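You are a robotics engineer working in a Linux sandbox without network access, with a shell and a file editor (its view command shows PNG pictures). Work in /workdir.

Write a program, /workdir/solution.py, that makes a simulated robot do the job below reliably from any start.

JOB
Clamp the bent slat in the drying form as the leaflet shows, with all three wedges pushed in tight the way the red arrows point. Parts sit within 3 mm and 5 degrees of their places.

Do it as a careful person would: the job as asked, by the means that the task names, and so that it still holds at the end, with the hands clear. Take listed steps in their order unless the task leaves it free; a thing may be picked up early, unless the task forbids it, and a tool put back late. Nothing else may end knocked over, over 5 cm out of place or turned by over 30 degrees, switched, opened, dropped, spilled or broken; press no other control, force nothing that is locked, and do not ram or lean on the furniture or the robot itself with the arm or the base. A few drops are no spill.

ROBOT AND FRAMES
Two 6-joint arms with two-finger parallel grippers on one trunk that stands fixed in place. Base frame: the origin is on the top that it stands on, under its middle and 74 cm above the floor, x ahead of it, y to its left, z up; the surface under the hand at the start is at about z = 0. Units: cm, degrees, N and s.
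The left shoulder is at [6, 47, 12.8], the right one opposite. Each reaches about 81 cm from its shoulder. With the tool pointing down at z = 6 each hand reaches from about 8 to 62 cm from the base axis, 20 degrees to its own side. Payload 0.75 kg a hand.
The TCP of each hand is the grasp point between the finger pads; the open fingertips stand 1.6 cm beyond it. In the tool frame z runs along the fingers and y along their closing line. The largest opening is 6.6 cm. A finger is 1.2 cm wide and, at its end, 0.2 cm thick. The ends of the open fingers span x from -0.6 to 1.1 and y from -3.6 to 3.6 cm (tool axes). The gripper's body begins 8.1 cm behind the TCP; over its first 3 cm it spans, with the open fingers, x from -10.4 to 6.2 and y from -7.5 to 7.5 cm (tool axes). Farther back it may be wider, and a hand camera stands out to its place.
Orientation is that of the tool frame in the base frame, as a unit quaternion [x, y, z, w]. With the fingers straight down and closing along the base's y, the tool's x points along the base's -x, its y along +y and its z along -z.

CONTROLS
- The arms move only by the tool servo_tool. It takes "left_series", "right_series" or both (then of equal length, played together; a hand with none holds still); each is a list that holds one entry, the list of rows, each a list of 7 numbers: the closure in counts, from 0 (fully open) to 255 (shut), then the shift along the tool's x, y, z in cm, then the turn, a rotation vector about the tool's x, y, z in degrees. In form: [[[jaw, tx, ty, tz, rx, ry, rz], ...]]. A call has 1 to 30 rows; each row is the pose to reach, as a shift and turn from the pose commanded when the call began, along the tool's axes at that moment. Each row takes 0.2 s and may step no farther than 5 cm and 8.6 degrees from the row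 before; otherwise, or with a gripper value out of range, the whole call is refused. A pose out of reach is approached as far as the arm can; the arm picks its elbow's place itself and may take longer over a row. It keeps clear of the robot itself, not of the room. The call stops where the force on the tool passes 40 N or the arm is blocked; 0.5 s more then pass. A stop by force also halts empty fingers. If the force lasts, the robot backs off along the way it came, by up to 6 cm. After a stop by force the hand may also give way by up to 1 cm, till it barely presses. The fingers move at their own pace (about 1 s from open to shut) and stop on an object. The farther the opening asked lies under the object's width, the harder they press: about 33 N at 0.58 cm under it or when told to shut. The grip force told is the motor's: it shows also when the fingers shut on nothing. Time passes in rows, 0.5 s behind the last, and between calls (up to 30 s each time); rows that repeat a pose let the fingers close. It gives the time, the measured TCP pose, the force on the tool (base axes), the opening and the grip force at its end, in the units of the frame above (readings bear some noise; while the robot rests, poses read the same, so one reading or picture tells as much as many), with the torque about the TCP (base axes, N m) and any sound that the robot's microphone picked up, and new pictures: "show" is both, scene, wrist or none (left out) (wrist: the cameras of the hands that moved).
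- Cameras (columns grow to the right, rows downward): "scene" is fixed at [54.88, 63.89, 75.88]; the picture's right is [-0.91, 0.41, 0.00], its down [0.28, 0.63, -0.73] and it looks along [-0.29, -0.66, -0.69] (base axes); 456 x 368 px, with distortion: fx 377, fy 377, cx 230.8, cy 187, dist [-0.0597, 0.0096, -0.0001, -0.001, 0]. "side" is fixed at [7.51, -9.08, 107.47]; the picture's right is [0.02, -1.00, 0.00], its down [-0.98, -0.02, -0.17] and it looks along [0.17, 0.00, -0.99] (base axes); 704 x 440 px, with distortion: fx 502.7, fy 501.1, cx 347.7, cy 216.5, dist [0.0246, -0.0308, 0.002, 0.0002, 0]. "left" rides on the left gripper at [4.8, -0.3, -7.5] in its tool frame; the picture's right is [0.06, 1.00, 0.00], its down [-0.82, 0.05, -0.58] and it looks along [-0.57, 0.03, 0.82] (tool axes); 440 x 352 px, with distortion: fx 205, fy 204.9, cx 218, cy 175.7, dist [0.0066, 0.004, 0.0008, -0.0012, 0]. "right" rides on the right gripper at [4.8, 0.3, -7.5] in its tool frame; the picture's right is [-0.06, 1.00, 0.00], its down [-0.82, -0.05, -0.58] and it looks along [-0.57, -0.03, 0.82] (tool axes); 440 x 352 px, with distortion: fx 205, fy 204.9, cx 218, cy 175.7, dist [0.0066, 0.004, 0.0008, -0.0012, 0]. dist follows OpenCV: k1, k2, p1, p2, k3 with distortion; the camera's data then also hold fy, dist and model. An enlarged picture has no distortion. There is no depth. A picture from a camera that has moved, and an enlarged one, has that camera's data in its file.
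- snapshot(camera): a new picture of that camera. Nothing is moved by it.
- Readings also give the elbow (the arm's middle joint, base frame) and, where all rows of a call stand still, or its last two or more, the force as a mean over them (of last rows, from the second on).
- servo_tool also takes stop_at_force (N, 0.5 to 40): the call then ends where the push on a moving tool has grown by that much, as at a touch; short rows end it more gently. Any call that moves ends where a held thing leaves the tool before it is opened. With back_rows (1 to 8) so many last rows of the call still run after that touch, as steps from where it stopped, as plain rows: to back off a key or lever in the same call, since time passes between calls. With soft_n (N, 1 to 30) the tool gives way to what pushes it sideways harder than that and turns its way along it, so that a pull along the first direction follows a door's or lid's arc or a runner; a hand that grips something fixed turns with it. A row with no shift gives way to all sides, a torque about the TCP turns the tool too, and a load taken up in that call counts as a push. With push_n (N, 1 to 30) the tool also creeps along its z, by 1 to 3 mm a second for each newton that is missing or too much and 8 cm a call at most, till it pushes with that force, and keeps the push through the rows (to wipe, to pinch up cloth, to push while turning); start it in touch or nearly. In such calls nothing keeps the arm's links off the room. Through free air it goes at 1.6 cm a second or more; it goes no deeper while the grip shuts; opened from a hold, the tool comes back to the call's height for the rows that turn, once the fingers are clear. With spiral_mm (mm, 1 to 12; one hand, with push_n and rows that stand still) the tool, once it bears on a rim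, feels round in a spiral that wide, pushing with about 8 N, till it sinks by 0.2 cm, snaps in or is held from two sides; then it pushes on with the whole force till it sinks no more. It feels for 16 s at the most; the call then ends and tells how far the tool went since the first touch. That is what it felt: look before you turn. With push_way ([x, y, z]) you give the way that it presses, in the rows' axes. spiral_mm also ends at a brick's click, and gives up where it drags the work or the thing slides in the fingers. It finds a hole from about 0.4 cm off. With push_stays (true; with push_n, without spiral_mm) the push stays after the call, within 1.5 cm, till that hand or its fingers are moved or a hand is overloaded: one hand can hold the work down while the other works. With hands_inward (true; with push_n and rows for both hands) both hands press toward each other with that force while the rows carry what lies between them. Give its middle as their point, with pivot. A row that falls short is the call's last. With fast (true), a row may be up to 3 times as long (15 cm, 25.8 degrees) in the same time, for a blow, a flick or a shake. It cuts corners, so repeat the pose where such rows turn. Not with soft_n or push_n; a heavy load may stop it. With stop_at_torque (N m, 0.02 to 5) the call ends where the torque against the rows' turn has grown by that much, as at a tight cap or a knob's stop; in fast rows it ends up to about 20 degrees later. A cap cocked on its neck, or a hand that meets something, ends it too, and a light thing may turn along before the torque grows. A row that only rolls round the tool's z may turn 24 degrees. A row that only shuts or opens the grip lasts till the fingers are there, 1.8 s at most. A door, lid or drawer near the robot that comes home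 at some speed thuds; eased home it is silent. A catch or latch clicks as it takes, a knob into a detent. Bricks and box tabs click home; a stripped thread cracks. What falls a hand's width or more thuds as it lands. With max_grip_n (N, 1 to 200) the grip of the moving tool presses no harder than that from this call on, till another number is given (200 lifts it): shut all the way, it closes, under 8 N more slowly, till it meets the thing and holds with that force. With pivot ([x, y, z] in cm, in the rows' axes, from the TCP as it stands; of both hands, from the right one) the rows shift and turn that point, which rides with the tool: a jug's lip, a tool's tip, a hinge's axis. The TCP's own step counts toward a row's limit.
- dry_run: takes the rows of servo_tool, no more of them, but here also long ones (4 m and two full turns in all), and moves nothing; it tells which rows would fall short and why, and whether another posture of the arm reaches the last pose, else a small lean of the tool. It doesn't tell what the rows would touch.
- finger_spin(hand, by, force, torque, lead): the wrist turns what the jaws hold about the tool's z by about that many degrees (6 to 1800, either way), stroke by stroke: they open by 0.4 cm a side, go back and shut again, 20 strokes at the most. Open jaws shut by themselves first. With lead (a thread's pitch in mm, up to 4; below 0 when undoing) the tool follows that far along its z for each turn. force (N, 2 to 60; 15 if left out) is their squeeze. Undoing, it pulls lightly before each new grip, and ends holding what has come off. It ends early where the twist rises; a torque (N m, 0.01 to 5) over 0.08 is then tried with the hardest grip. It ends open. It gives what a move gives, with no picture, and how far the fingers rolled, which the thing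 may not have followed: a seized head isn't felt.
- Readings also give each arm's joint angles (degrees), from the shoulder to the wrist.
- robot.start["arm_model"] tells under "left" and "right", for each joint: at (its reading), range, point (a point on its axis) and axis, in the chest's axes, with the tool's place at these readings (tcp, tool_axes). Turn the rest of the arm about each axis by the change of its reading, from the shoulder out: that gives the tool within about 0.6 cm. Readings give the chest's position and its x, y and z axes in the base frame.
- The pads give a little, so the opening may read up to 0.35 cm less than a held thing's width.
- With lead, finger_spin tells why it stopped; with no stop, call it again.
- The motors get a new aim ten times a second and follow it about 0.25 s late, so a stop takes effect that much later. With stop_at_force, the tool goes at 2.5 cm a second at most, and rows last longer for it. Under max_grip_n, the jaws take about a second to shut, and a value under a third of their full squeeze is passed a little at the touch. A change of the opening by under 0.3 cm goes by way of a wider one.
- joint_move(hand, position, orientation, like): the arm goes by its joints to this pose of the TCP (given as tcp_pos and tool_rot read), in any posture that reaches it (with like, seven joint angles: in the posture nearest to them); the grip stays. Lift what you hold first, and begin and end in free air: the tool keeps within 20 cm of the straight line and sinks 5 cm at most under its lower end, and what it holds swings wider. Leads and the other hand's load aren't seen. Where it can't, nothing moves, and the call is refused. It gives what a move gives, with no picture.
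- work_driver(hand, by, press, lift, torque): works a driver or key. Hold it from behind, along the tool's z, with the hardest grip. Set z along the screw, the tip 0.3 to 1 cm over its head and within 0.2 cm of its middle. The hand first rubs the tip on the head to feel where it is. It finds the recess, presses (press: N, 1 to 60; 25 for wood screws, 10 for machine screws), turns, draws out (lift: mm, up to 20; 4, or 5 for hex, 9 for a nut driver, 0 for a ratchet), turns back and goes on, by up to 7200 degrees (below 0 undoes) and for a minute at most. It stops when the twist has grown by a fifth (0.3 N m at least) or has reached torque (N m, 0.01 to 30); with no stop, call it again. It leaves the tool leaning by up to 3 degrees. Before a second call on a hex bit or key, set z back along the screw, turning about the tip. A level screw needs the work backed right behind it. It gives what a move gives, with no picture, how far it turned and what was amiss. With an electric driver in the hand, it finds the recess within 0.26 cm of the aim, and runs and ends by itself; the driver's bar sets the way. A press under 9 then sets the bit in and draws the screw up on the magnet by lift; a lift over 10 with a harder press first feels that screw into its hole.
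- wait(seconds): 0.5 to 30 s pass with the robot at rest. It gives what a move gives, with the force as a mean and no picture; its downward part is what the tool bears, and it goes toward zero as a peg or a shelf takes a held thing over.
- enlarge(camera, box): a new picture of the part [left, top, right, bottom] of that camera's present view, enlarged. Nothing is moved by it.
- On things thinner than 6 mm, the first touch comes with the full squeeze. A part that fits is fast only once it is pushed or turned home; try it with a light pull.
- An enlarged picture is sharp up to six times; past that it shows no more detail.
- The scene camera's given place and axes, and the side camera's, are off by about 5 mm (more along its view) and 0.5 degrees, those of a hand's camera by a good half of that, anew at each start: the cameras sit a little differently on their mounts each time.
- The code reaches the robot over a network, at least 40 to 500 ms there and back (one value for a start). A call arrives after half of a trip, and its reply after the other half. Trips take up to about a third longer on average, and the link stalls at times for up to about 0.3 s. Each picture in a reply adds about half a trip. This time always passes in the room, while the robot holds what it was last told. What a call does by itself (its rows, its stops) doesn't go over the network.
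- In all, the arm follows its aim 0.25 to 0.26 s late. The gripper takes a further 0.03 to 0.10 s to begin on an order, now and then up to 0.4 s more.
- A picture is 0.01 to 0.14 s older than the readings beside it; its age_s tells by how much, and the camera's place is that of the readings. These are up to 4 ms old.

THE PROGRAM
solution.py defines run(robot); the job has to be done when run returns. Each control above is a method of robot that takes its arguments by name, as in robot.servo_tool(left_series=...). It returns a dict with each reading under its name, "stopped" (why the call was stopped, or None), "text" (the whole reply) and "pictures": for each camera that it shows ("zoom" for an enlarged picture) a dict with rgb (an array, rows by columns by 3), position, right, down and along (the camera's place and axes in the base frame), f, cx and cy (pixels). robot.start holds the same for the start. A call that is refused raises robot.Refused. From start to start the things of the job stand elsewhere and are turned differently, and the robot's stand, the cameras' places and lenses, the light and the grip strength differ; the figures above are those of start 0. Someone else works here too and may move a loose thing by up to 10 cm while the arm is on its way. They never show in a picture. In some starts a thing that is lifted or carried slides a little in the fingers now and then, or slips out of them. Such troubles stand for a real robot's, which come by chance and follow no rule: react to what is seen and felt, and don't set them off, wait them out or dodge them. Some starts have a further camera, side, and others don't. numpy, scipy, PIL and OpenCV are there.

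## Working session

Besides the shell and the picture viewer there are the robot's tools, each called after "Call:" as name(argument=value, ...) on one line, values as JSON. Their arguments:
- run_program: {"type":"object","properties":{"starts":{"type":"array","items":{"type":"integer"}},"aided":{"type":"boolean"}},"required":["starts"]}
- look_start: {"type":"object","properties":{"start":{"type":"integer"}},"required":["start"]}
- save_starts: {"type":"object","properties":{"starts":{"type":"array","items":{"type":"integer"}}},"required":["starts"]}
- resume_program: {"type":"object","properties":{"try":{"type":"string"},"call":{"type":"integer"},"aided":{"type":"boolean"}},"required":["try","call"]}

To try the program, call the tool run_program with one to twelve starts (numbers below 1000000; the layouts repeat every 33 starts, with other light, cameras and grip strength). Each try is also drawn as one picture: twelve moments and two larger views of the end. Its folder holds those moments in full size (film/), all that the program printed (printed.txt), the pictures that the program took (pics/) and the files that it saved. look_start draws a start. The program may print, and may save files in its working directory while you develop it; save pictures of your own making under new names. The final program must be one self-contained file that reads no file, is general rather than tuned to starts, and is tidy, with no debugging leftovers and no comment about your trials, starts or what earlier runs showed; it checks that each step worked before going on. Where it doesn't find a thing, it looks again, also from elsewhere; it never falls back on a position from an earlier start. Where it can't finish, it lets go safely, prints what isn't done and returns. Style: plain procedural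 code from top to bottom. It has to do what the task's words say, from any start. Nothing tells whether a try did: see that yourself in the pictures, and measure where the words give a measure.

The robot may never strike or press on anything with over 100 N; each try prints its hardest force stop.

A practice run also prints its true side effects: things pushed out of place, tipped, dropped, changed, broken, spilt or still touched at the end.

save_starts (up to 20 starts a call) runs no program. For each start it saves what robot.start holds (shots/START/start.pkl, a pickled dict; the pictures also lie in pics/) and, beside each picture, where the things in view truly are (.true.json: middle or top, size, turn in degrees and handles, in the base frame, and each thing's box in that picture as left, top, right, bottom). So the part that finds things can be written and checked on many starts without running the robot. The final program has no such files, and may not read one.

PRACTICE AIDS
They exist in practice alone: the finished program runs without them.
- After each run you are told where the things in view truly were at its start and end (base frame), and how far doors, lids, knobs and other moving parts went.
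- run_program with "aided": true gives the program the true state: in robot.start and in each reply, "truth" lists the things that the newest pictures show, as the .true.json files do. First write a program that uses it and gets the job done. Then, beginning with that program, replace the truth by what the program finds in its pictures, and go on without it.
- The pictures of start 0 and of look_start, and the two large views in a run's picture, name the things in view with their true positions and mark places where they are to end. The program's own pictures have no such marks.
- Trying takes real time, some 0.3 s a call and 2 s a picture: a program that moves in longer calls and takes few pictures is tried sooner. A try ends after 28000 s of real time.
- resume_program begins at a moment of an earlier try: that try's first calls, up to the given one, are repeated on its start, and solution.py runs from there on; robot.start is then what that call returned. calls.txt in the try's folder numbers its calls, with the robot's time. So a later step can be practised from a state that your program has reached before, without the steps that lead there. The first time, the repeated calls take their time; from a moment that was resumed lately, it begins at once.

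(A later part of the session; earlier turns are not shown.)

```bash
cd /workdir && cat src/20_arm.py
```

```text
# ---------------------------------------------------------------- the arms and their calibration
# Joints: heading, shoulder, elbow, forearm roll, wrist pitch, tool spin.
# The calibration holds the form's x, y, z and yaw, then for each arm six joint offsets and its camera's mount error.

SHOULDER = {"left": np.array([6, 47, 12.8]), "right": np.array([6, -47, 12.8])}
UPPER_ARM, FOREARM, HAND_LENGTH, ELBOW_BEND = 30.6, 30.0, 20.0, 11.25
JOINT_LOW, JOINT_HIGH = np.array([-150, -98, 31, -110, 18, -166]), np.array([150, 67, 168, 110, 121, 166])
OFFSETS = {"left": slice(4, 10), "right": slice(16, 22)}
MOUNT = {"left": slice(10, 16), "right": slice(22, 28)}
CALIBRATION_SPREAD = np.array([20, 20, 0.15, 30] + 2 * [1.0, 0.5, 0.5, 2.5, 2.5, 2.5, 0.2, 0.2, 0.4, 0.25, 0.25, 0.25])
OTHER = {"left": "right", "right": "left"}
FULL_OPENING = 6.6
FINGERTIP = np.array([0.37, 0, 1.53])
CAMERA = np.array([4.8, 0, -7.5])

WORLD = {}


def elbow_of(hand, joints):
    return SHOULDER[hand] + rot_z(joints[0]) @ rot_y(joints[1] + ELBOW_BEND)[:, 2] * UPPER_ARM


def forward(hand, joints):
    forearm = rot_z(joints[0]) @ rot_y(joints[1] + joints[2])
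    axes = forearm @ rot_z(joints[3]) @ rot_y(joints[4]) @ rot_z(joints[5])
    return pose(axes, elbow_of(hand, joints) + forearm[:, 2] * FOREARM + axes[:, 2] * HAND_LENGTH)


def inverse(hand, tool):
    """Joint angles for a tool pose; out of reach, the elbow comes out straight."""
    wrist = tool[:3, 3] - HAND_LENGTH * tool[:3, 2] - SHOULDER[hand]
    out, far = np.hypot(*wrist[:2]), norm(wrist)
    upper = np.arctan2(out, wrist[2]) - np.arccos(min(1, (UPPER_ARM ** 2 + far ** 2 - FOREARM ** 2) / (2 * UPPER_ARM * far)))
    fore = np.degrees(np.arctan2(out - UPPER_ARM * np.sin(upper), wrist[2] - UPPER_ARM * np.cos(upper)))
    upper, heading = np.degrees(upper) - ELBOW_BEND, bearing(wrist)
    rest = (rot_z(heading) @ rot_y(fore)).T @ tool[:3, :3]
    return np.array([heading, upper, fore - upper, bearing(rest[:, 2]), np.degrees(np.arccos(np.clip(rest[2, 2], -1, 1))),
                     bearing([-rest[2, 0], rest[2, 1]])])


def joint_margin(hand, tool):
    """Degrees left to the nearest joint limit; below zero where the pose is out of reach."""
    joints = inverse(hand, tool) - WORLD["calibration"][OFFSETS[hand]]
    return min((joints - JOINT_LOW).min(), (JOINT_HIGH - joints).min())


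def correction(hand, joints, calibration):
    """Turns a pose as read at these joint angles into the true one."""
    return forward(hand, joints + calibration[OFFSETS[hand]]) @ inv(forward(hand, joints))


def read_pose(hand, reply):
    return pose(Rotation.from_quat(reply[hand + "_tool_rot"]).as_matrix(), reply[hand + "_tcp_pos"])


def tool_pose(hand):
    read = read_pose(hand, WORLD["reply"])
    return correction(hand, inverse(hand, read), WORLD["calibration"]) @ read


def opening(hand):
    return WORLD["reply"][hand + "_grip_width"]


def form_pose(calibration=None):
    calibration = WORLD["calibration"] if calibration is None else calibration
    return pose(rot_z(calibration[3]), calibration[:3])


def obstacles(skip=()):
    """The form and all things known, but for those held or named."""
    skip = [*skip, *WORLD["held"].values()]
    things = [{"kind": "form", "pose": form_pose()}] if WORLD["form_found"] else []
    return things + [thing for thing in WORLD["things"] if not any(thing is other for other in skip)]


# ---------------------------------------------------------------- clearance

def finger_section(z, width):
    """Least and greatest x, then inner and outer y, of a finger at a height z of the tool frame."""
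    back = min(FINGERTIP[2] - z, 5.0)
    return -0.12 - 0.5 * back, 0.86 + 0.3 * back, width / 2 + 0.07 * back, width / 2 + 0.15 + 0.47 * back


def finger_points(width):
    points = []
    for z in (FINGERTIP[2], 1.0, 0.4, -0.3, -1.2, -2.3, -3.5, -5.2):
        x0, x1, inner, outer = finger_section(z, width)
        points += [[x, side * y, z] for x in np.linspace(x0, x1, 3 if z > 0 else 4)
                   for y in (inner, outer) for side in (1, -1)]
    return np.array(points)


BODY_BALLS = np.array(
    [[x, y, z, 1.2] for x in (-2.4, -0.5, 1.4) for y in np.linspace(-6.5, 6.5, 8) for z in (-8.3, -10.3)]
    + [[x, y, z, 1.3] for x, z in ((-9.3, -9.3), (-7, -10.5), (-7.5, -12.5), (-5, -11.5)) for y in (-1.3, 1.3)]
    + [[5, 0, -8.3, 1.4], [3.5, 0, -8.6, 1.0]] + [[0, 0, z, 4.0] for z in (-14, -17, -20)])


def arm_balls(hand, tool, width):
    """The fingers, hand and forearm as rows of centre and radius."""
    elbow, wrist = elbow_of(hand, inverse(hand, tool)), apply(tool, [0, 0, -HAND_LENGTH])
    fingers = apply(tool, finger_points(width))
    return np.r_[np.c_[fingers, np.zeros(len(fingers))], np.c_[apply(tool, BODY_BALLS[:, :3]), BODY_BALLS[:, 3]],
                 np.c_[np.linspace(elbow, wrist, 6)[:-1], np.full(5, 4.0)]]


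def room_distance(points):
    """Distance from the table, the wall behind the leaflet, the arms' feet and the trunk."""
    gaps = [points[:, 2] - WORLD["calibration"][2], WORLD["wall"] - points[:, 0]]
    posts = [(0, 0, 5.8, 9.0), (-2, 0, 4.5, 80.0)]
    posts += [(6, y, radius, top) for y in (47, -47) for radius, top in ((10.3, 2.0), (6.8, 16.0))]
    for x, y, radius, top in posts:
        gaps.append(np.maximum(np.hypot(points[:, 0] - x, points[:, 1] - y) - radius, points[:, 2] - top))
    return np.min(gaps, axis=0)


def balls_clearance(balls, things):
    gaps = np.min([room_distance(balls[:, :3])] + [distance_to(thing, balls[:, :3]) for thing in things], axis=0)
    return (gaps - balls[:, 3]).min()


def arms_apart(hand, tool, other_tool):
    """Gap between the two arms, with each hand taken as a few large balls."""
    spots = np.array([[0, 0, -2, 4], [0, 4, -7, 4.5], [0, -4, -7, 4.5], [-7, 0, -11, 4.5], [2, 0, -9, 4.5], [0, 0, -15, 4.5]])
    both = []
    for side, placed in ((hand, tool), (OTHER[hand], other_tool)):
        forearm = np.linspace(elbow_of(side, inverse(side, placed)), apply(placed, [0, 0, -HAND_LENGTH]), 6)
        both.append(np.r_[np.c_[apply(placed, spots[:, :3]), spots[:, 3]], np.c_[forearm, np.full(6, 4.5)]])
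    return (norm(both[0][:, None, :3] - both[1][:, :3], axis=2) - both[0][:, 3:] - both[1][:, 3]).min()


def clearance(hand, tool, width):
    """Least gap around the arm, and what it holds, at a pose on its way."""
    balls = arm_balls(hand, tool, width)
    held = WORLD["held"].get(hand)
    if held:
        points = apply(tool @ held["in_hand"], SHAPES[held["kind"]]["edges"][::3, :3])
        balls = np.r_[balls, np.c_[points, np.zeros(len(points))]]
    return min(balls_clearance(balls, obstacles()), arms_apart(hand, tool, tool_pose(OTHER[hand])))


# ---------------------------------------------------------------- motion

def sag_and_play(hand, joints):
    """How far each joint's command must lie off it to bear the arm's weight, and how much farther to overcome friction."""
    upper, fore = np.sin(np.radians([joints[1] + ELBOW_BEND, joints[1] + joints[2]]))
    load = 0.008 * (3 * UPPER_ARM * upper + 2 * FOREARM * fore)
    sag = np.array([0, -1.21 * load, -0.5, 0, 0, 0]) + WORLD["arms"][hand]["bias"]
    return sag, np.array([0.12, 0.14 + 0.68 * abs(load), 0.35, 0.1, 0.16, 0.15])


def resting_command(hand):
    """The command that would hold the arm where it is read to be."""
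    joints = inverse(hand, read_pose(hand, WORLD["reply"]))
    return forward(hand, joints + sag_and_play(hand, joints)[0])


def limited_rows(start, goals):
    """Goals with poses put in between wherever one row would step too far."""
    rows = []
    for goal in goals:
        step = untwist(inv(start) @ goal)
        count = int(max(norm(step[:3]) / 4.8, norm(step[3:]) / 8.2)) + 1
        rows += [start @ twist(step * (k + 1) / count) for k in range(count)]
        start = goal
    return rows


def send(hand, goals):
    """Plays commanded poses and keeps track of where the command stands afterwards."""
    arm = WORLD["arms"][hand]
    goals, jaw = limited_rows(arm["command"], goals), int(round(255 * (1 - arm["jaw"] / FULL_OPENING)))
    while goals:
        rows = [untwist(inv(arm["command"]) @ goal) for goal in goals[:30]]
        count = next((k for k, row in enumerate(rows) if norm(row[3:]) > 160), len(rows))
        series = [[[jaw, *map(float, row)] for row in rows[:count]]]
        reply = WORLD["reply"] = WORLD["robot"].servo_tool(**{hand + "_series": series})
        read, played, goals = read_pose(hand, reply), [arm["command"]] + goals[:count], goals[count:]
        arm["command"] = played[-1].copy()
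        if reply["stopped"]:
            line = [a @ twist(untwist(inv(a) @ b) * share) for a, b in zip(played, played[1:]) for share in np.linspace(0, 1, 5)]
            arm["command"] = min(line, key=lambda goal: norm(untwist(inv(goal) @ read) * [1, 1, 1, 0.3, 0.3, 0.3]))
            arm["in_step"], goals = False, []
        miss = untwist(inv(arm["command"]) @ read)
        if norm(miss[:3]) > 4 or norm(miss[3:]) > 6:
            arm["command"], arm["in_step"] = resting_command(hand), False
    return reply


def get_in_step(hand):
    """In free air, makes the command known again: rows count from it, and a stop leaves it uncertain."""
    arm = WORLD["arms"][hand]
    if not arm["in_step"]:
        arm["bias"] = np.zeros(6)
        command = resting_command(hand)
        try:
            WORLD["reply"] = WORLD["robot"].joint_move(
                hand=hand, position=command[:3, 3].tolist(), orientation=Rotation.from_matrix(command[:3, :3]).as_quat().tolist(),
                like=list(WORLD["reply"][hand + "_joint angles"]))
            arm["command"], arm["in_step"] = command, True
        except WORLD["robot"].Refused as refusal:
            print("the command stays as estimated:", refusal)


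def drive(hand, path, free=True):
    """Moves through true poses, leading each joint by its sag and play; in free air it learns what is left over."""
    arm = WORLD["arms"][hand]
    start = joints = inverse(hand, read_pose(hand, WORLD["reply"]))
    sag, play = sag_and_play(hand, joints)
    lead = np.clip((inverse(hand, arm["command"]) - joints - sag) / play, -1, 1)
    goals = []
    for tool in path:
        wanted = inverse(hand, tool) - WORLD["calibration"][OFFSETS[hand]]
        lead, joints = np.clip(lead + (wanted - joints) / 0.12, -1, 1), wanted
        sag, play = sag_and_play(hand, joints)
        goals.append(forward(hand, joints + sag + lead * play))
    reply = send(hand, goals)
    if free and not reply["stopped"]:
        reached = inverse(hand, read_pose(hand, reply))
        lag = inverse(hand, arm["command"]) - reached - sag
        moved = (abs(lead) == 1) & (abs(reached - start) > 0.15) & (abs(joints - start) < 12)
        change = np.where(moved, 0.7 * (lag - lead * play), np.clip(0, lag - play, lag + play))
        arm["bias"] = np.clip(arm["bias"] + change, -2, 2)
    return reply


def eased(length):
    """Shares of a way for each row, slow at both ends; length is the number of rows at full speed."""
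    count = int(1.4 * length) + 2
    t = np.arange(1, count + 1) / count
    return t * t * (3 - 2 * t)


def straight(start, goal, step):
    way = untwist(inv(start) @ goal)
    return [start @ twist(way * share) for share in eased(max(norm(way[:3]) / step, norm(way[3:]) / 6))]


def move(hand, goal, step=2.0, free=True):
    return drive(hand, straight(tool_pose(hand), goal, step), free)


def feel_down(hand, goal, beyond, step=0.35):
    """Sinks to a pose and beyond it, but no farther than the tool follows; gives how far above the pose it stays."""
    for height in np.arange(-beyond, (tool_pose(hand) - goal)[2, 3] - 0.1, step)[::-1]:
        stopped = drive(hand, [shift(0, 0, height) @ goal] * 2, False)["stopped"]
        if stopped or (tool_pose(hand) - goal)[2, 3] > height + 0.55:
            break
    return (tool_pose(hand) - goal)[2, 3]


def settle(hand, goal, tolerance=0.1, point=FINGERTIP, tries=6):
    """Corrects in free air till a point of the tool is within tolerance sideways; gives the miss that is left."""
    for attempt in range(tries + 1):
        miss = apply(goal, point) - apply(tool_pose(hand), point)
        size = norm(miss * [1, 1, 0.5])
        if size < tolerance or attempt == tries:
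            return size
        drive(hand, [goal])


def set_jaw(hand, width):
    arm = WORLD["arms"][hand]
    arm["jaw"] = float(np.clip(width, 0, FULL_OPENING))
    return send(hand, [arm["command"]] * 3)


def way_state(hand, tool):
    """Wrist centre, yaw (unwound as the tool's spin joint has it) and tilt: the terms in which ways are laid."""
    level = tool[:3, :3] @ pointing_down(0).T
    yaw = bearing([level[0, 0] + level[1, 1], level[1, 0] - level[0, 1]])
    joints = inverse(hand, tool)
    yaw = joints[0] - joints[5] + wrap(yaw - joints[0] + joints[5])
    tilt = Rotation.from_matrix(pointing_down(yaw).T @ tool[:3, :3]).as_rotvec(degrees=True)
    return np.r_[apply(tool, [0, 0, -HAND_LENGTH]), yaw, tilt[:2]]


def way_pose(state):
    axes = pointing_down(state[3]) @ rot_vec([*state[4:], 0])
    return pose(axes, state[:3] + HAND_LENGTH * axes[:, 2])


def raised(hand, state, height):
    """The state with its wrist at least that high, drawn in towards the shoulder where the reach asks for it."""
    wrist = np.r_[state[:2], max(state[2], height)] - SHOULDER[hand]
    wrist[:2] *= min(1, np.sqrt(max(59.0 ** 2 - wrist[2] ** 2, 1)) / norm(wrist[:2]))
    return np.r_[wrist + SHOULDER[hand], state[3:]]


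def way_through(states):
    states = np.array(states)
    steps = np.diff(states, axis=0)
    lengths = np.maximum((norm(steps[:, :3], axis=1) + 0.35 * norm(steps[:, 4:], axis=1)) / 4.2, norm(steps[:, 3:], axis=1) / 7.5)
    marks = np.r_[0, np.cumsum(lengths + 1e-6)]
    return [way_pose(np.array([np.interp(share * marks[-1], marks, column) for column in states.T]))
            for share in eased(marks[-1])]


def plan_way(hand, goal):
    """The lowest simple way to the goal that keeps clear of everything, or else the clearest."""
    start = tool_pose(hand)
    width = max(opening(hand), WORLD["arms"][hand]["jaw"])
    wanted = min(2.0, clearance(hand, start, width) - 0.2, clearance(hand, goal, width) - 0.2)
    slack = min(0, joint_margin(hand, start), joint_margin(hand, goal)) - 2
    first, last = way_state(hand, start), way_state(hand, goal)
    best = (-np.inf, None)
    for height, radius in itertools.product((0, 31, 34, 37, 41, 46, 52), (None, 36)):
        states = [first, raised(hand, first, height), raised(hand, last, height), last]
        if radius:
            middle = (states[1] + states[2]) / 2
            middle[:2] = SHOULDER[hand][:2] + radius * unit(middle[:2] - SHOULDER[hand][:2])
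            states[2:2] = [np.r_[middle[:3], states[1][3:]], np.r_[middle[:3], states[2][3:]]]
        way, gap = way_through(states), np.inf
        for k, tool in enumerate(way):
            near_end = min(norm(tool[:3, 3] - end[:3, 3]) for end in (start, goal))
            gap = min(gap, clearance(hand, tool, width) - min(2.0, wanted + 0.15 * near_end),
                      (joint_margin(hand, tool) - slack) / 3)
            if gap < best[0]:
                break
        if gap >= 0:
            return way
        best = max(best, (gap, way), key=lambda entry: entry[0])
    if best[0] < -2.0:
        raise Trouble(f"the {hand} arm finds no clear way")
    return best[1]


def travel(hand, goal):
    """Goes to a pose in free air."""
    for _ in range(2):
        get_in_step(hand)
        stopped = drive(hand, plan_way(hand, goal))["stopped"]
        miss = untwist(inv(goal) @ tool_pose(hand))
        if stopped:
            raise Trouble(f"the {hand} arm was stopped on its way: {stopped}")
        if norm(miss[:3]) < 1.8 and norm(miss[3:]) < 4:
            return
    WORLD["shunned"].append((hand, goal))
    raise Trouble(f"the {hand} arm doesn't get to where it was sent")


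def parking_pose(hand):
    side = np.sign(SHOULDER[hand][1])
    return pose(pointing_down(-20 * side), (30, 42 * side, 28))


def park(hand):
    if norm(tool_pose(hand)[:3, 3] - parking_pose(hand)[:3, 3]) > 3:
        travel(hand, parking_pose(hand))
```

```bash
cd /workdir && cat src/50_planning.py src/60_handling.py
```

```text
# ---------------------------------------------------------------- choosing grips and postures
# A grip is the tool's pose in the part's frame, with the part's width between the fingers.

def make_grip(axes, tip, width, cost=0.0):
    return {"pose": pose(axes, np.array(tip) - axes @ FINGERTIP), "width": width, "cost": cost}


def dog_grip(tilt):
    """Grips that have the camera look along the dog cost more, since they show little of it and hide the hole."""
    axes = pointing_down(0, tilt)
    tip = axes[:, 2] * 0.6 + [0, 0, 1.7 if abs(tilt) < 60 else 0.9]
    return make_grip(axes, tip, 2 * DOG_RADIUS, 4 * np.exp(-((tilt - 25) / 22) ** 2))


def top_grips(yaws, tilts, tip, width):
    return [make_grip(pointing_down(yaw, tilt), tip, width) for yaw in yaws for tilt in tilts]


GRIPS = {
    "slat": top_grips((90, 270), range(-35, 36, 7), (0, 0, SLAT_HEIGHT / 2 - 3.2), 1.2),
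    "block": top_grips((90, 270), range(-35, 36, 7), (0, 0, BLOCK_HEIGHT / 2 - 2.1), 2.0),
    "wedge": top_grips((0, 180), range(-48, 49, 8), (-1.7, 0, WEDGE_HEIGHT / 2 - 0.95), 2.12)
    + [make_grip(axes, axes[:, 2] * 0.25 - [1.5, 0, 0], WEDGE_HEIGHT)
       for axes in (rot_x(-90) @ pointing_down(yaw, tilt) for yaw in (0, 180) for tilt in range(-48, 49, 16))],
    "dog": [dog_grip(side * tilt) for tilt in (12, 24, 36, 45, 54, 70, 90, 110, 135) for side in (1, -1)] + [dog_grip(0), dog_grip(180)],
}
SYMMETRIES = {"slat": [np.eye(4)], "block": [np.eye(4)], "wedge": [np.eye(4), pose(rot_x(180))],
              "dog": [pose(rot_z(angle)) for angle in range(0, 360, 15)]}


def above(tool, height, back=0.0):
    return shift(0, 0, height) @ tool @ shift(0, 0, -back)


def clearing_height(kind, placed, tool):
    """How far the tool must rise for its fingertips to clear the part that they grip."""
    top = apply(placed, SHAPES[kind]["edges"][:, :3])[:, 2].max()
    return min(top - apply(tool, FINGERTIP)[2] + 1.0, 5.5)


def posture_cost(hand, tool):
    """Grows near the joints' limits, at long reach, near the other arm and near poses that have failed."""
    margin = joint_margin(hand, tool)
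    if margin < 2:
        return np.inf
    reach = norm(apply(tool, [0, 0, -HAND_LENGTH]) - SHOULDER[hand])
    crowding = max(0, 28 - norm(tool[:2, 3] - parking_pose(OTHER[hand])[:2, 3]))
    failed = sum(side == hand and norm(untwist(inv(other) @ tool) / [9, 9, 9, 25, 25, 25]) < 1 for side, other in WORLD["shunned"])
    return 0.12 * max(0, 14 - margin) + (max(0, reach - 49) / 6.5) ** 2 + 0.5 * crowding + 6 * failed


def room_cost(hand, tool, width, things, handled=()):
    """Grows as the fingers come near other things, or the rest of the arm near anything."""
    balls = arm_balls(hand, tool, width)
    fingers = balls_clearance(balls[balls[:, 3] == 0], things)
    body = balls_clearance(balls[balls[:, 3] > 0], [*things, *handled])
    return np.inf if fingers < 0.03 or body < 0.7 else 5 * max(0, 0.6 - fingers) + 1.2 * max(0, 2.5 - body)


def stances(kind, placed, things, margins, only=None):
    """For each hand and grip, the best way to hold a part at a pose: cost, tool pose, part's pose and opening."""
    best, part = {}, {"kind": kind, "pose": placed}
    for hand, (number, grip) in itertools.product(SHOULDER, enumerate(GRIPS[kind])):
        options = []
        for twin in (placed @ symmetry for symmetry in SYMMETRIES[kind]) if only is None or (hand, number) in only else ():
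            tool = twin @ grip["pose"]
            if abs(tool[2, 1]) < 0.15 and tool[2, 2] < -0.55:
                cost = posture_cost(hand, tool) + 7 * (1 + tool[2, 2]) + grip["cost"] / 2
                if cost < np.inf:
                    high = above(tool, clearing_height(kind, placed, tool), 4)
                    options.append((cost + 0.5 * posture_cost(hand, high), tool, twin, high))
        for cost, tool, twin, high in sorted(options, key=lambda option: option[0]):
            if cost >= best.get((hand, number), [np.inf])[0]:
                break
            for extra, margin in enumerate(margins):
                width = min(grip["width"] + margin, FULL_OPENING)
                total = cost + 1.5 * extra + room_cost(hand, tool, width, things, [part])
                if total < best.get((hand, number), [np.inf])[0] and room_cost(hand, high, width, things) < np.inf:
                    best[hand, number] = (total, tool, twin, width)
    return best


def pair_up(picks, puts):
    """The cheapest hand and grip that serve both to pick a part up and to put it down."""
    plans = [{"cost": picks[key][0] + puts[key][0], "hand": key[0], "grip": key[1], "from": picks[key][2],
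              "opening": picks[key][3], "to": puts[key][2]} for key in picks if key in puts]
    return min(plans, key=lambda plan: plan["cost"], default={"cost": np.inf})


def free_spots(thing, count):
    """Open places on the table to set a part down on, within easy reach of an arm."""
    size = 16 if thing["kind"] in BANDS else 7
    spots = np.array([[x, y, 3.0] for x in range(12, 50, 3) for y in range(-48, 49, 3)])
    feet = np.min([norm(spots[:, :2] - shoulder[:2], axis=1) for shoulder in SHOULDER.values()], axis=0)
    room = np.min([distance_to(other, spots, 20) for other in obstacles([thing])] + [feet - 11, norm(spots[:, :2], axis=1) - 6], axis=0)
    merit = np.minimum(room - size, 3) - 0.04 * norm(spots - thing["pose"][:3, 3], axis=1) - 0.1 * abs(feet - 33)
    merit[room < size - 2.5] = -np.inf
    chosen = []
    while len(chosen) < count and merit.max() > -np.inf:
        chosen.append(spots[merit.argmax()])
        merit[norm(spots - chosen[-1], axis=1) < 13] = -np.inf
    return chosen


def interim_poses(thing):
    """Stable poses in which a part may be set down to be gripped anew."""
    kind, upright = thing["kind"], thing["pose"][2, 2] > 0.97
    rests = [np.eye(3)] if upright else {"dog": [rot_y(90)], "wedge": [np.eye(3), rot_y(-90)]}.get(kind, [])
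    for spot, axes in itertools.product(free_spots(thing, 4), rests):
        for yaw in range(0, 360, 360 if kind == "dog" and upright else 45):
            yield set_down(kind, pose(rot_z(yaw) @ axes, spot)[None])[0]


def plan_carry(thing, goal, by_way=True):
    """How to bring a part to its goal; where one grip won't do it well, the plan leads to an interim pose."""
    kind, things = thing["kind"], obstacles([thing])
    picks, puts = stances(kind, thing["pose"], things, (1.6, 0.7)), stances(kind, goal, things, (0.7,))
    plan = {**pair_up(picks, puts), "final": True}
    if plan["cost"] > 14 and by_way and picks and puts:
        for interim in interim_poses(thing):
            holds = stances(kind, interim, things, (1.6,), {*picks, *puts})
            first, second = pair_up(picks, holds), pair_up(holds, puts)
            if first["cost"] + second["cost"] + 6 < plan["cost"]:
                plan = {**first, "cost": first["cost"] + second["cost"] + 6, "final": False}
    return plan


def plan_push(thing, spot, direction, length, hands):
    """Hand and tool pose with the shut fingertips leading at a spot, to push along a level direction."""
    things, options = obstacles([thing]), []
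    for hand, (yaw, lead), more, lean in itertools.product(hands, ((180, 16), (0, 25), (90, 29), (270, 29)), (0, 8), (0, -15, 15, -30, 30)):
        axes = rot_z(bearing(direction)) @ rot_x(lean) @ rot_y(-lead - more) @ pointing_down(yaw)
        front = {180: [0.86, 0, 0], 0: [-0.12, 0, 0], 90: [0.37, -0.15, 0], 270: [0.37, 0.15, 0]}[yaw]
        tool = pose(axes, spot - axes @ (np.array(front) + [0, 0, FINGERTIP[2]]))
        stroke = [shift(direction * reach) @ tool for reach in (-0.6, length)]
        cost = sum(posture_cost(hand, end) for end in (*stroke, above(stroke[0], 5))) / 2 + 7 * (1 + tool[2, 2])
        options.append((cost + 0.004 * abs(way_state(hand, tool)[3] - way_state(hand, tool_pose(hand))[3])
                        + 1.5 * (hand != hands[0]), hand, tool, stroke))
    best = (np.inf, None, None)
    for cost, hand, tool, stroke in sorted(options, key=lambda option: option[0]):
        if cost < best[0]:
            cost += max(room_cost(hand, end, 0, things, [thing]) for end in stroke)
            best = min(best, (cost, hand, tool), key=lambda option: option[0])
    if best[0] == np.inf:
        raise Trouble(f"no hand has room to push the {thing['kind']}")
    return best[1:]


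def plan_look(points, distance, hands, unlike, skip, facing):
    """Hand and tool pose whose camera shows points from a distance, from another side than the poses unlike.

    With facing, a bearing, it looks that way at a slant.
    """
    options, things, spot = [], obstacles(), (points.min(0) + points.max(0)) / 2
    yaws, tilts = (range(0, 360, 20), (-20, 0, 18)) if facing is None else (facing + np.array([-7, 0, 7]), (-24, -14, -4))
    for hand, yaw, tilt in itertools.product(hands, yaws, tilts):
        axes, view = pointing_down(yaw, tilt), WORLD["first_views"][hand]
        eye = spot - axes @ [-0.31, 0, 0.95] * distance
        tool = pose(axes, eye - axes @ CAMERA)
        cost = posture_cost(hand, tool) + 0.02 * abs(tilt - 8) + 2 * (hand != hands[0])
        if cost < np.inf:
            pixels = project(view, apply(inv(view["camera"]) @ view["tool"] @ inv(tool), points))
            cost += 10 * np.mean(sample(255 - view["mask"], pixels) < 255)
            cost += 0.004 * abs(way_state(hand, tool)[3] - way_state(hand, tool_pose(hand))[3])
            cost += sum(max(0, 5 - norm(untwist(inv(other) @ tool)[3:]) / 20) for other in unlike)
            options.append((cost, hand, tool, eye))
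    best = (np.inf, None, None)
    for cost, hand, tool, eye in sorted(options, key=lambda option: option[0]):
        if cost < best[0] and balls_clearance(arm_balls(hand, tool, FULL_OPENING), things) > 2.5:
            hits = np.min([first_hit(thing, eye, points - eye) for thing in obstacles(skip)], axis=0)
            best = min(best, (cost + 6 * np.mean(hits < 1 - 0.6 / distance), hand, tool), key=lambda option: option[0])
    if best[0] == np.inf:
        raise Trouble("no camera can be brought to look there")
    return best[1:]


# ---------------------------------------------------------------- keeping track of the parts

SURVEY = {"right": [(16, -20, 29, 70, 15), (18, -24, 29, 130, 5), (25, -33, 30, 30, 12), (24, -52, 30, -20, 10),
                    (38, -46, 30, 0, 0), (42, -32, 30, 0, 0), (38, -17, 29, 10, 0)],
          "left": [(36, 12, 29, -20, 0), (40, 32, 30, 0, 0), (24, 36, 30, -10, 10), (20, 18, 29, -50, 15)]}
LOOK_ALIKES = {"slat": rot_x(180), "dog": rot_y(180), "wedge": rot_z(180)}


def take_over(hand):
    """Gets the other arm out of this one's way."""
    park(OTHER[hand])


def nearest_hands(spot):
    return sorted(SHOULDER, key=lambda hand: norm(tool_pose(hand)[:2, 3] - spot[:2]))


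def patch_around(spot, radius):
    return np.c_[circle(spot[:2], radius, 8), np.full(8, spot[2])]


def look_at(points, distance, unlike=(), skip=(), facing=None):
    hand, tool = plan_look(points, distance, nearest_hands(points.mean(0)), unlike, skip, facing)
    take_over(hand)
    set_jaw(hand, FULL_OPENING)
    travel(hand, tool)
    return look(hand)


def survey(hand):
    take_over(hand)
    set_jaw(hand, FULL_OPENING)
    views = [look_from(hand, pose(pointing_down(yaw, tilt), position)) for *position, yaw, tilt in SURVEY[hand]]
    return [view for view in views if view]


def others_than(thing):
    return [other for other in WORLD["things"] if other is not thing and not any(other is held for held in WORLD["held"].values())]


def look_for(thing, radius=14, tries=3):
    """Seeks a part around where it was last known, from one side after another; tells whether it was found."""
    views, spot = [], thing["pose"][:3, 3] * [1, 1, 0]
    spot[2] = support_height(spot) + 1.5
    for _ in range(tries):
        views.append(look_at(patch_around(spot, radius / 2), 36 if thing["kind"] in BANDS else 29,
                             [view["tool"] for view in views], [thing]))
        found = search(views, thing["kind"], 1, spot, radius, others_than(thing)) if len(views) > 1 else []
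        if found and found[0]["trust"] > 0.36:
            thing.update(found[0])
            return True
    return False


def forget(thing):
    WORLD["things"] = [other for other in WORLD["things"] if other is not thing]


def missing_kinds():
    return [kind for kind, count in NEEDED.items() for _ in range(count - sum(thing["kind"] == kind for thing in WORLD["things"]))]


def take_stock(views):
    """Finds the parts that aren't known, with more looks at doubtful ones and for missing ones."""
    spots = [np.array([x, y, 2.0]) for x, y in ((50, -14), (52, -38), (20, -52), (8, -12), (32, -27), (48, 6), (14, 8),
                                                (12, -30), (36, -52), (42, 38), (20, 26), (34, -5))]
    while True:
        doubtful = []
        for kind in dict.fromkeys(missing_kinds()):
            found = search(views, kind, missing_kinds().count(kind), known=WORLD["things"])
            WORLD["things"] += found
            doubtful += [thing for thing in found if thing["trust"] < 0.36]
        for thing in doubtful:
            if not look_for(thing, 5, 2):
                forget(thing)
        missing = [kind for kind in missing_kinds() if kind != "stand"]
        if not missing or not spots:
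            return
        for spot in spots[:6]:
            try:
                views = views + [look_at(patch_around(spot, 5), 27)]
            except Trouble as trouble:
                print("a look was left out:", trouble)
        spots = spots[6:]


def find_again(thing):
    thing["lost"] = False
    if not look_for(thing):
        forget(thing)
        take_stock(survey("right") + survey("left"))


def lies_as_known(views, thing, reach, height_spread=0.15):
    """Refines a part's pose from near views, trying it the other way round too; false where it isn't there."""
    spread = [0.5, 0.5, height_spread, thing["loose"], thing["loose"], 4]
    placed, share = measure(views, thing, spread, reach)
    if share < 0.85 and thing["kind"] in LOOK_ALIKES:
        turned = measure(views, {**thing, "pose": thing["pose"] @ pose(LOOK_ALIKES[thing["kind"]])}, spread, reach)
        placed, share = turned if turned[1] > share + 0.15 else (placed, share)
    merit, area = rate_poses(evidence(views, thing["kind"], (), placed[:3, 3], 15), thing["kind"], placed[None])
    there = share > 0.75 or share > 0.55 and merit[0] > 0.05 * area[0]
    if there:
        thing["pose"] = placed
    return there


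def corners_of(thing):
    edges = SHAPES[thing["kind"]]["edges"]
    return apply(thing["pose"], edges[::len(edges) // 40, :3])


def with_close_up(view, *things):
    close = None if things[0]["kind"] in BANDS else look_closely(view, np.vstack([corners_of(thing) for thing in things]))
    return [close or view]


def align_on_form(view):
    """Sets a view's drift by the form that it shows, and gives it."""
    to_camera, form = inv(camera_pose(view)), form_pose()
    numbers, _, share, found = fit_edges(
        [view], "form", SHAPES["form"]["edges"], lambda trial, _: to_camera @ form @ twist(trial),
        np.zeros(6), np.diag(np.square([0.2, 0.2, 0.12, 0.2, 0.2, 0.3])), 0.45, WORLD["things"])
    if share > 0.72 and found > 25:
        view["drift"] = form @ twist(numbers) @ inv(form)
    return view["drift"]


# ---------------------------------------------------------------- picking up and putting down

def pick_up(thing, plan):
    """Grips and lifts a part; false where it turns out to lie otherwise than the plan assumes."""
    hand, grip, kind = plan["hand"], GRIPS[thing["kind"]][plan["grip"]], thing["kind"]
    twin, planned = inv(thing["pose"]) @ plan["from"], thing["pose"]
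    height = clearing_height(kind, planned, plan["from"] @ grip["pose"])
    take_over(hand)
    set_jaw(hand, FULL_OPENING if room_cost(hand, above(plan["from"] @ grip["pose"], height, 4), FULL_OPENING, obstacles()) < 1 else plan["opening"])
    travel(hand, above(plan["from"] @ grip["pose"], height, 4))
    if not lies_as_known(with_close_up(look(hand), thing), thing, 0.9):
        find_again(thing)
        return False
    change = untwist(inv(planned) @ thing["pose"])
    if norm(change[:3]) > 1.5 or norm(change[3:]) > 12:
        return False
    set_jaw(hand, plan["opening"])
    move(hand, above(thing["pose"] @ twin @ grip["pose"], height))
    if not lies_as_known(with_close_up(look(hand), thing), thing, 0.4):
        move(hand, above(tool_pose(hand), 4))
        find_again(thing)
        return False
    tool = thing["pose"] @ twin @ grip["pose"]
    settle(hand, above(tool, height), 0.15)
    if feel_down(hand, tool, 0, 0.8) > 0.55 or settle(hand, tool, 0.12, tries=3) > 0.5:
        WORLD["shunned"].append((hand, tool))
        raise Trouble(f"the fingers don't get round the {kind}")
    offset = untwist(inv(tool_pose(hand)) @ tool)
    set_jaw(hand, 0)
    thing["pose"] = thing["pose"] @ twin
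    thing["in_hand"] = twist(offset * [1, 0, 1, 0, 1, 0]) @ inv(grip["pose"])
    thing.update(width=grip["width"], came_from=thing["pose"])
    WORLD["held"][hand] = thing
    check_hold(hand)
    move(hand, above(tool_pose(hand), 3.5), 1.5)
    check_hold(hand)
    return True


def check_hold(hand):
    thing = WORLD["held"][hand]
    if not -0.75 < opening(hand) - thing["width"] < 0.5:
        raise Trouble(f"the {thing['kind']} isn't in the fingers as it should be")


def measure_in_hand(hand):
    """Sees how the part now sits in the fingers, where it may have slid down or swung; gives the view."""
    thing, view = WORLD["held"][hand], look(hand)
    check_hold(hand)
    start, tip = thing["in_hand"], shift(FINGERTIP)
    thing["pose"] = tool_pose(hand) @ start
    views, swing = with_close_up(view, thing), 6 if thing["kind"] in BANDS else 12
    fits = [fit_edges(views, thing["kind"], SHAPES[thing["kind"]]["edges"],
                      lambda trial, seen: tool_in_camera(seen, WORLD["calibration"]) @ tip @ twist(trial) @ inv(tip) @ start,
                      np.r_[-slide * view["tool"][2, :3], 0, angle, 0], np.diag(np.square([0.3, 0.06, 0.3, 2, 4, 2])), 0.45)
            for slide, angle in itertools.product((0, 0.6, 1.2), (0, -swing, swing))]
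    numbers, _, share, found = max(fits, key=lambda fit: fit[2] * fit[3] ** 0.5 * (1 - 0.05 * norm(fit[0][:3])))
    if share < 0.5 or found < 15:
        raise Trouble(f"the {thing['kind']} can't be made out in the hand")
    thing["in_hand"] = tip @ twist(numbers) @ inv(tip) @ start
    thing["pose"] = tool_pose(hand) @ thing["in_hand"]
    return view


def tool_for(hand, placed):
    return placed @ inv(WORLD["held"][hand]["in_hand"])


def carry_over(hand, placed, height):
    """Brings the held part over a pose, and corrects for how it sits in the hand and how the form is seen."""
    travel(hand, above(tool_for(hand, placed), height))
    drift = align_on_form(measure_in_hand(hand))
    move(hand, above(tool_for(hand, drift @ placed), height))
    return drift


def lower(hand, placed, tolerance, point=(0, 0, 0), step=1.2):
    """Moves the held part to a pose in free air, exact to a tolerance at one of its points."""
    tool = tool_for(hand, placed)
    if move(hand, tool, step)["stopped"]:
        raise Trouble(f"the {WORLD['held'][hand]['kind']} met something on its way down")
    settle(hand, tool, tolerance, apply(WORLD["held"][hand]["in_hand"], point), 4)
    check_hold(hand)


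def touch_down(hand, placed, beyond=0.25):
    """Lowers the held part till it rests, which has to be about at this pose."""
    if feel_down(hand, tool_for(hand, placed), beyond) > 0.9:
        raise Trouble(f"the {WORLD['held'][hand]['kind']} comes to rest too high")
    check_hold(hand)


def let_go(hand, placed):
    """Opens the fingers a little and draws them up and off; gives the part, now taken to be at that pose."""
    thing = WORLD["held"].pop(hand)
    thing["pose"], thing["loose"] = placed, 1.0
    set_jaw(hand, thing["width"] + 0.7)
    tool = tool_pose(hand)
    height = clearing_height(thing["kind"], placed, tool)
    drive(hand, straight(tool, above(tool, height), 1.2) + straight(above(tool, height), above(tool, height, 4), 2))
    return thing


def put_down(hand, placed):
    """Stands the held part in an open place; gives the part."""
    aim = carry_over(hand, placed, 4.5) @ placed
    lower(hand, above(aim, 1.2), 0.12)
    touch_down(hand, aim)
    return let_go(hand, placed)


def withdraw(hand):
    """Raises a hand that is among the parts."""
    if tool_pose(hand)[2, 3] < 15:
        move(hand, above(tool_pose(hand), 6), 1.2, False)


def empty_hand(hand):
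    """Puts back what a hand holds, by feel where its seat in the fingers can't be seen; gives that part."""
    thing = WORLD["held"][hand]
    if opening(hand) > 0.4:
        try:
            withdraw(hand)
            return put_down(hand, thing["came_from"])
        except Trouble as trouble:
            print("the part is put down by feel:", trouble)
    if opening(hand) > 0.4:
        withdraw(hand)
        travel(hand, above(tool_for(hand, thing["came_from"]), 6))
        feel_down(hand, tool_for(hand, thing["came_from"]), 0.25)
    return let_go(hand, tool_pose(hand) @ thing["in_hand"])


# ---------------------------------------------------------------- pushing

def still_there(thing, stance):
    """A last look at a part from over the place where a push begins."""
    hand, tool = stance
    take_over(hand)
    set_jaw(hand, FULL_OPENING)
    travel(hand, above(tool, clearing_height(thing["kind"], thing["pose"], tool) + 2.5))
    view, seen = look(hand), dict(thing)
    align_on_form(view)
    return lies_as_known([view], seen, 0.5) and norm(seen["pose"][:3, 3] - thing["pose"][:3, 3]) < 0.6


def push(thing, stance, direction, start, end):
    """Pushes with shut fingertips from start to end along a direction, counted from the stance, or till the part
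    bears; gives how far they got."""
    hand, tool = stance
    arm = WORLD["arms"][hand]
    behind = shift((start - 0.6) * direction) @ tool
    over = above(behind, clearing_height(thing["kind"], thing["pose"], behind))
    take_over(hand)
    set_jaw(hand, 0)
    travel(hand, over)
    settle(hand, over, 0.2)
    if feel_down(hand, behind, 0, 0.8) > 0.55 or settle(hand, behind, 0.15, tries=3) > 0.6:
        WORLD["shunned"].append((hand, tool))
        raise Trouble(f"the fingers don't get behind the {thing['kind']}")

    def reached():
        return (apply(tool_pose(hand), FINGERTIP) - apply(tool, FINGERTIP)) @ direction

    for reach in np.arange(end - 0.55, start - 0.5, -0.7)[::-1]:
        move(hand, shift(reach * direction) @ tool, 0.4, False)
        if reached() < reach - 0.6:
            break
    strain = 0
    while reached() < end - 0.015 and strain < 0.6:
        before, step = reached(), np.clip(0.55 * (end - reached()), 0.025, 0.2)
        send(hand, [shift(step * direction) @ arm["command"]] * 2)
        strain += max(step - (reached() - before), 0.01)
    went = reached()
    thing["pose"] = shift(max(went - start, 0) * direction) @ thing["pose"]
    behind = shift((went - 0.6) * direction) @ tool
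    move(hand, behind, 1.0, False)
    move(hand, above(behind, 6))
    return went
```

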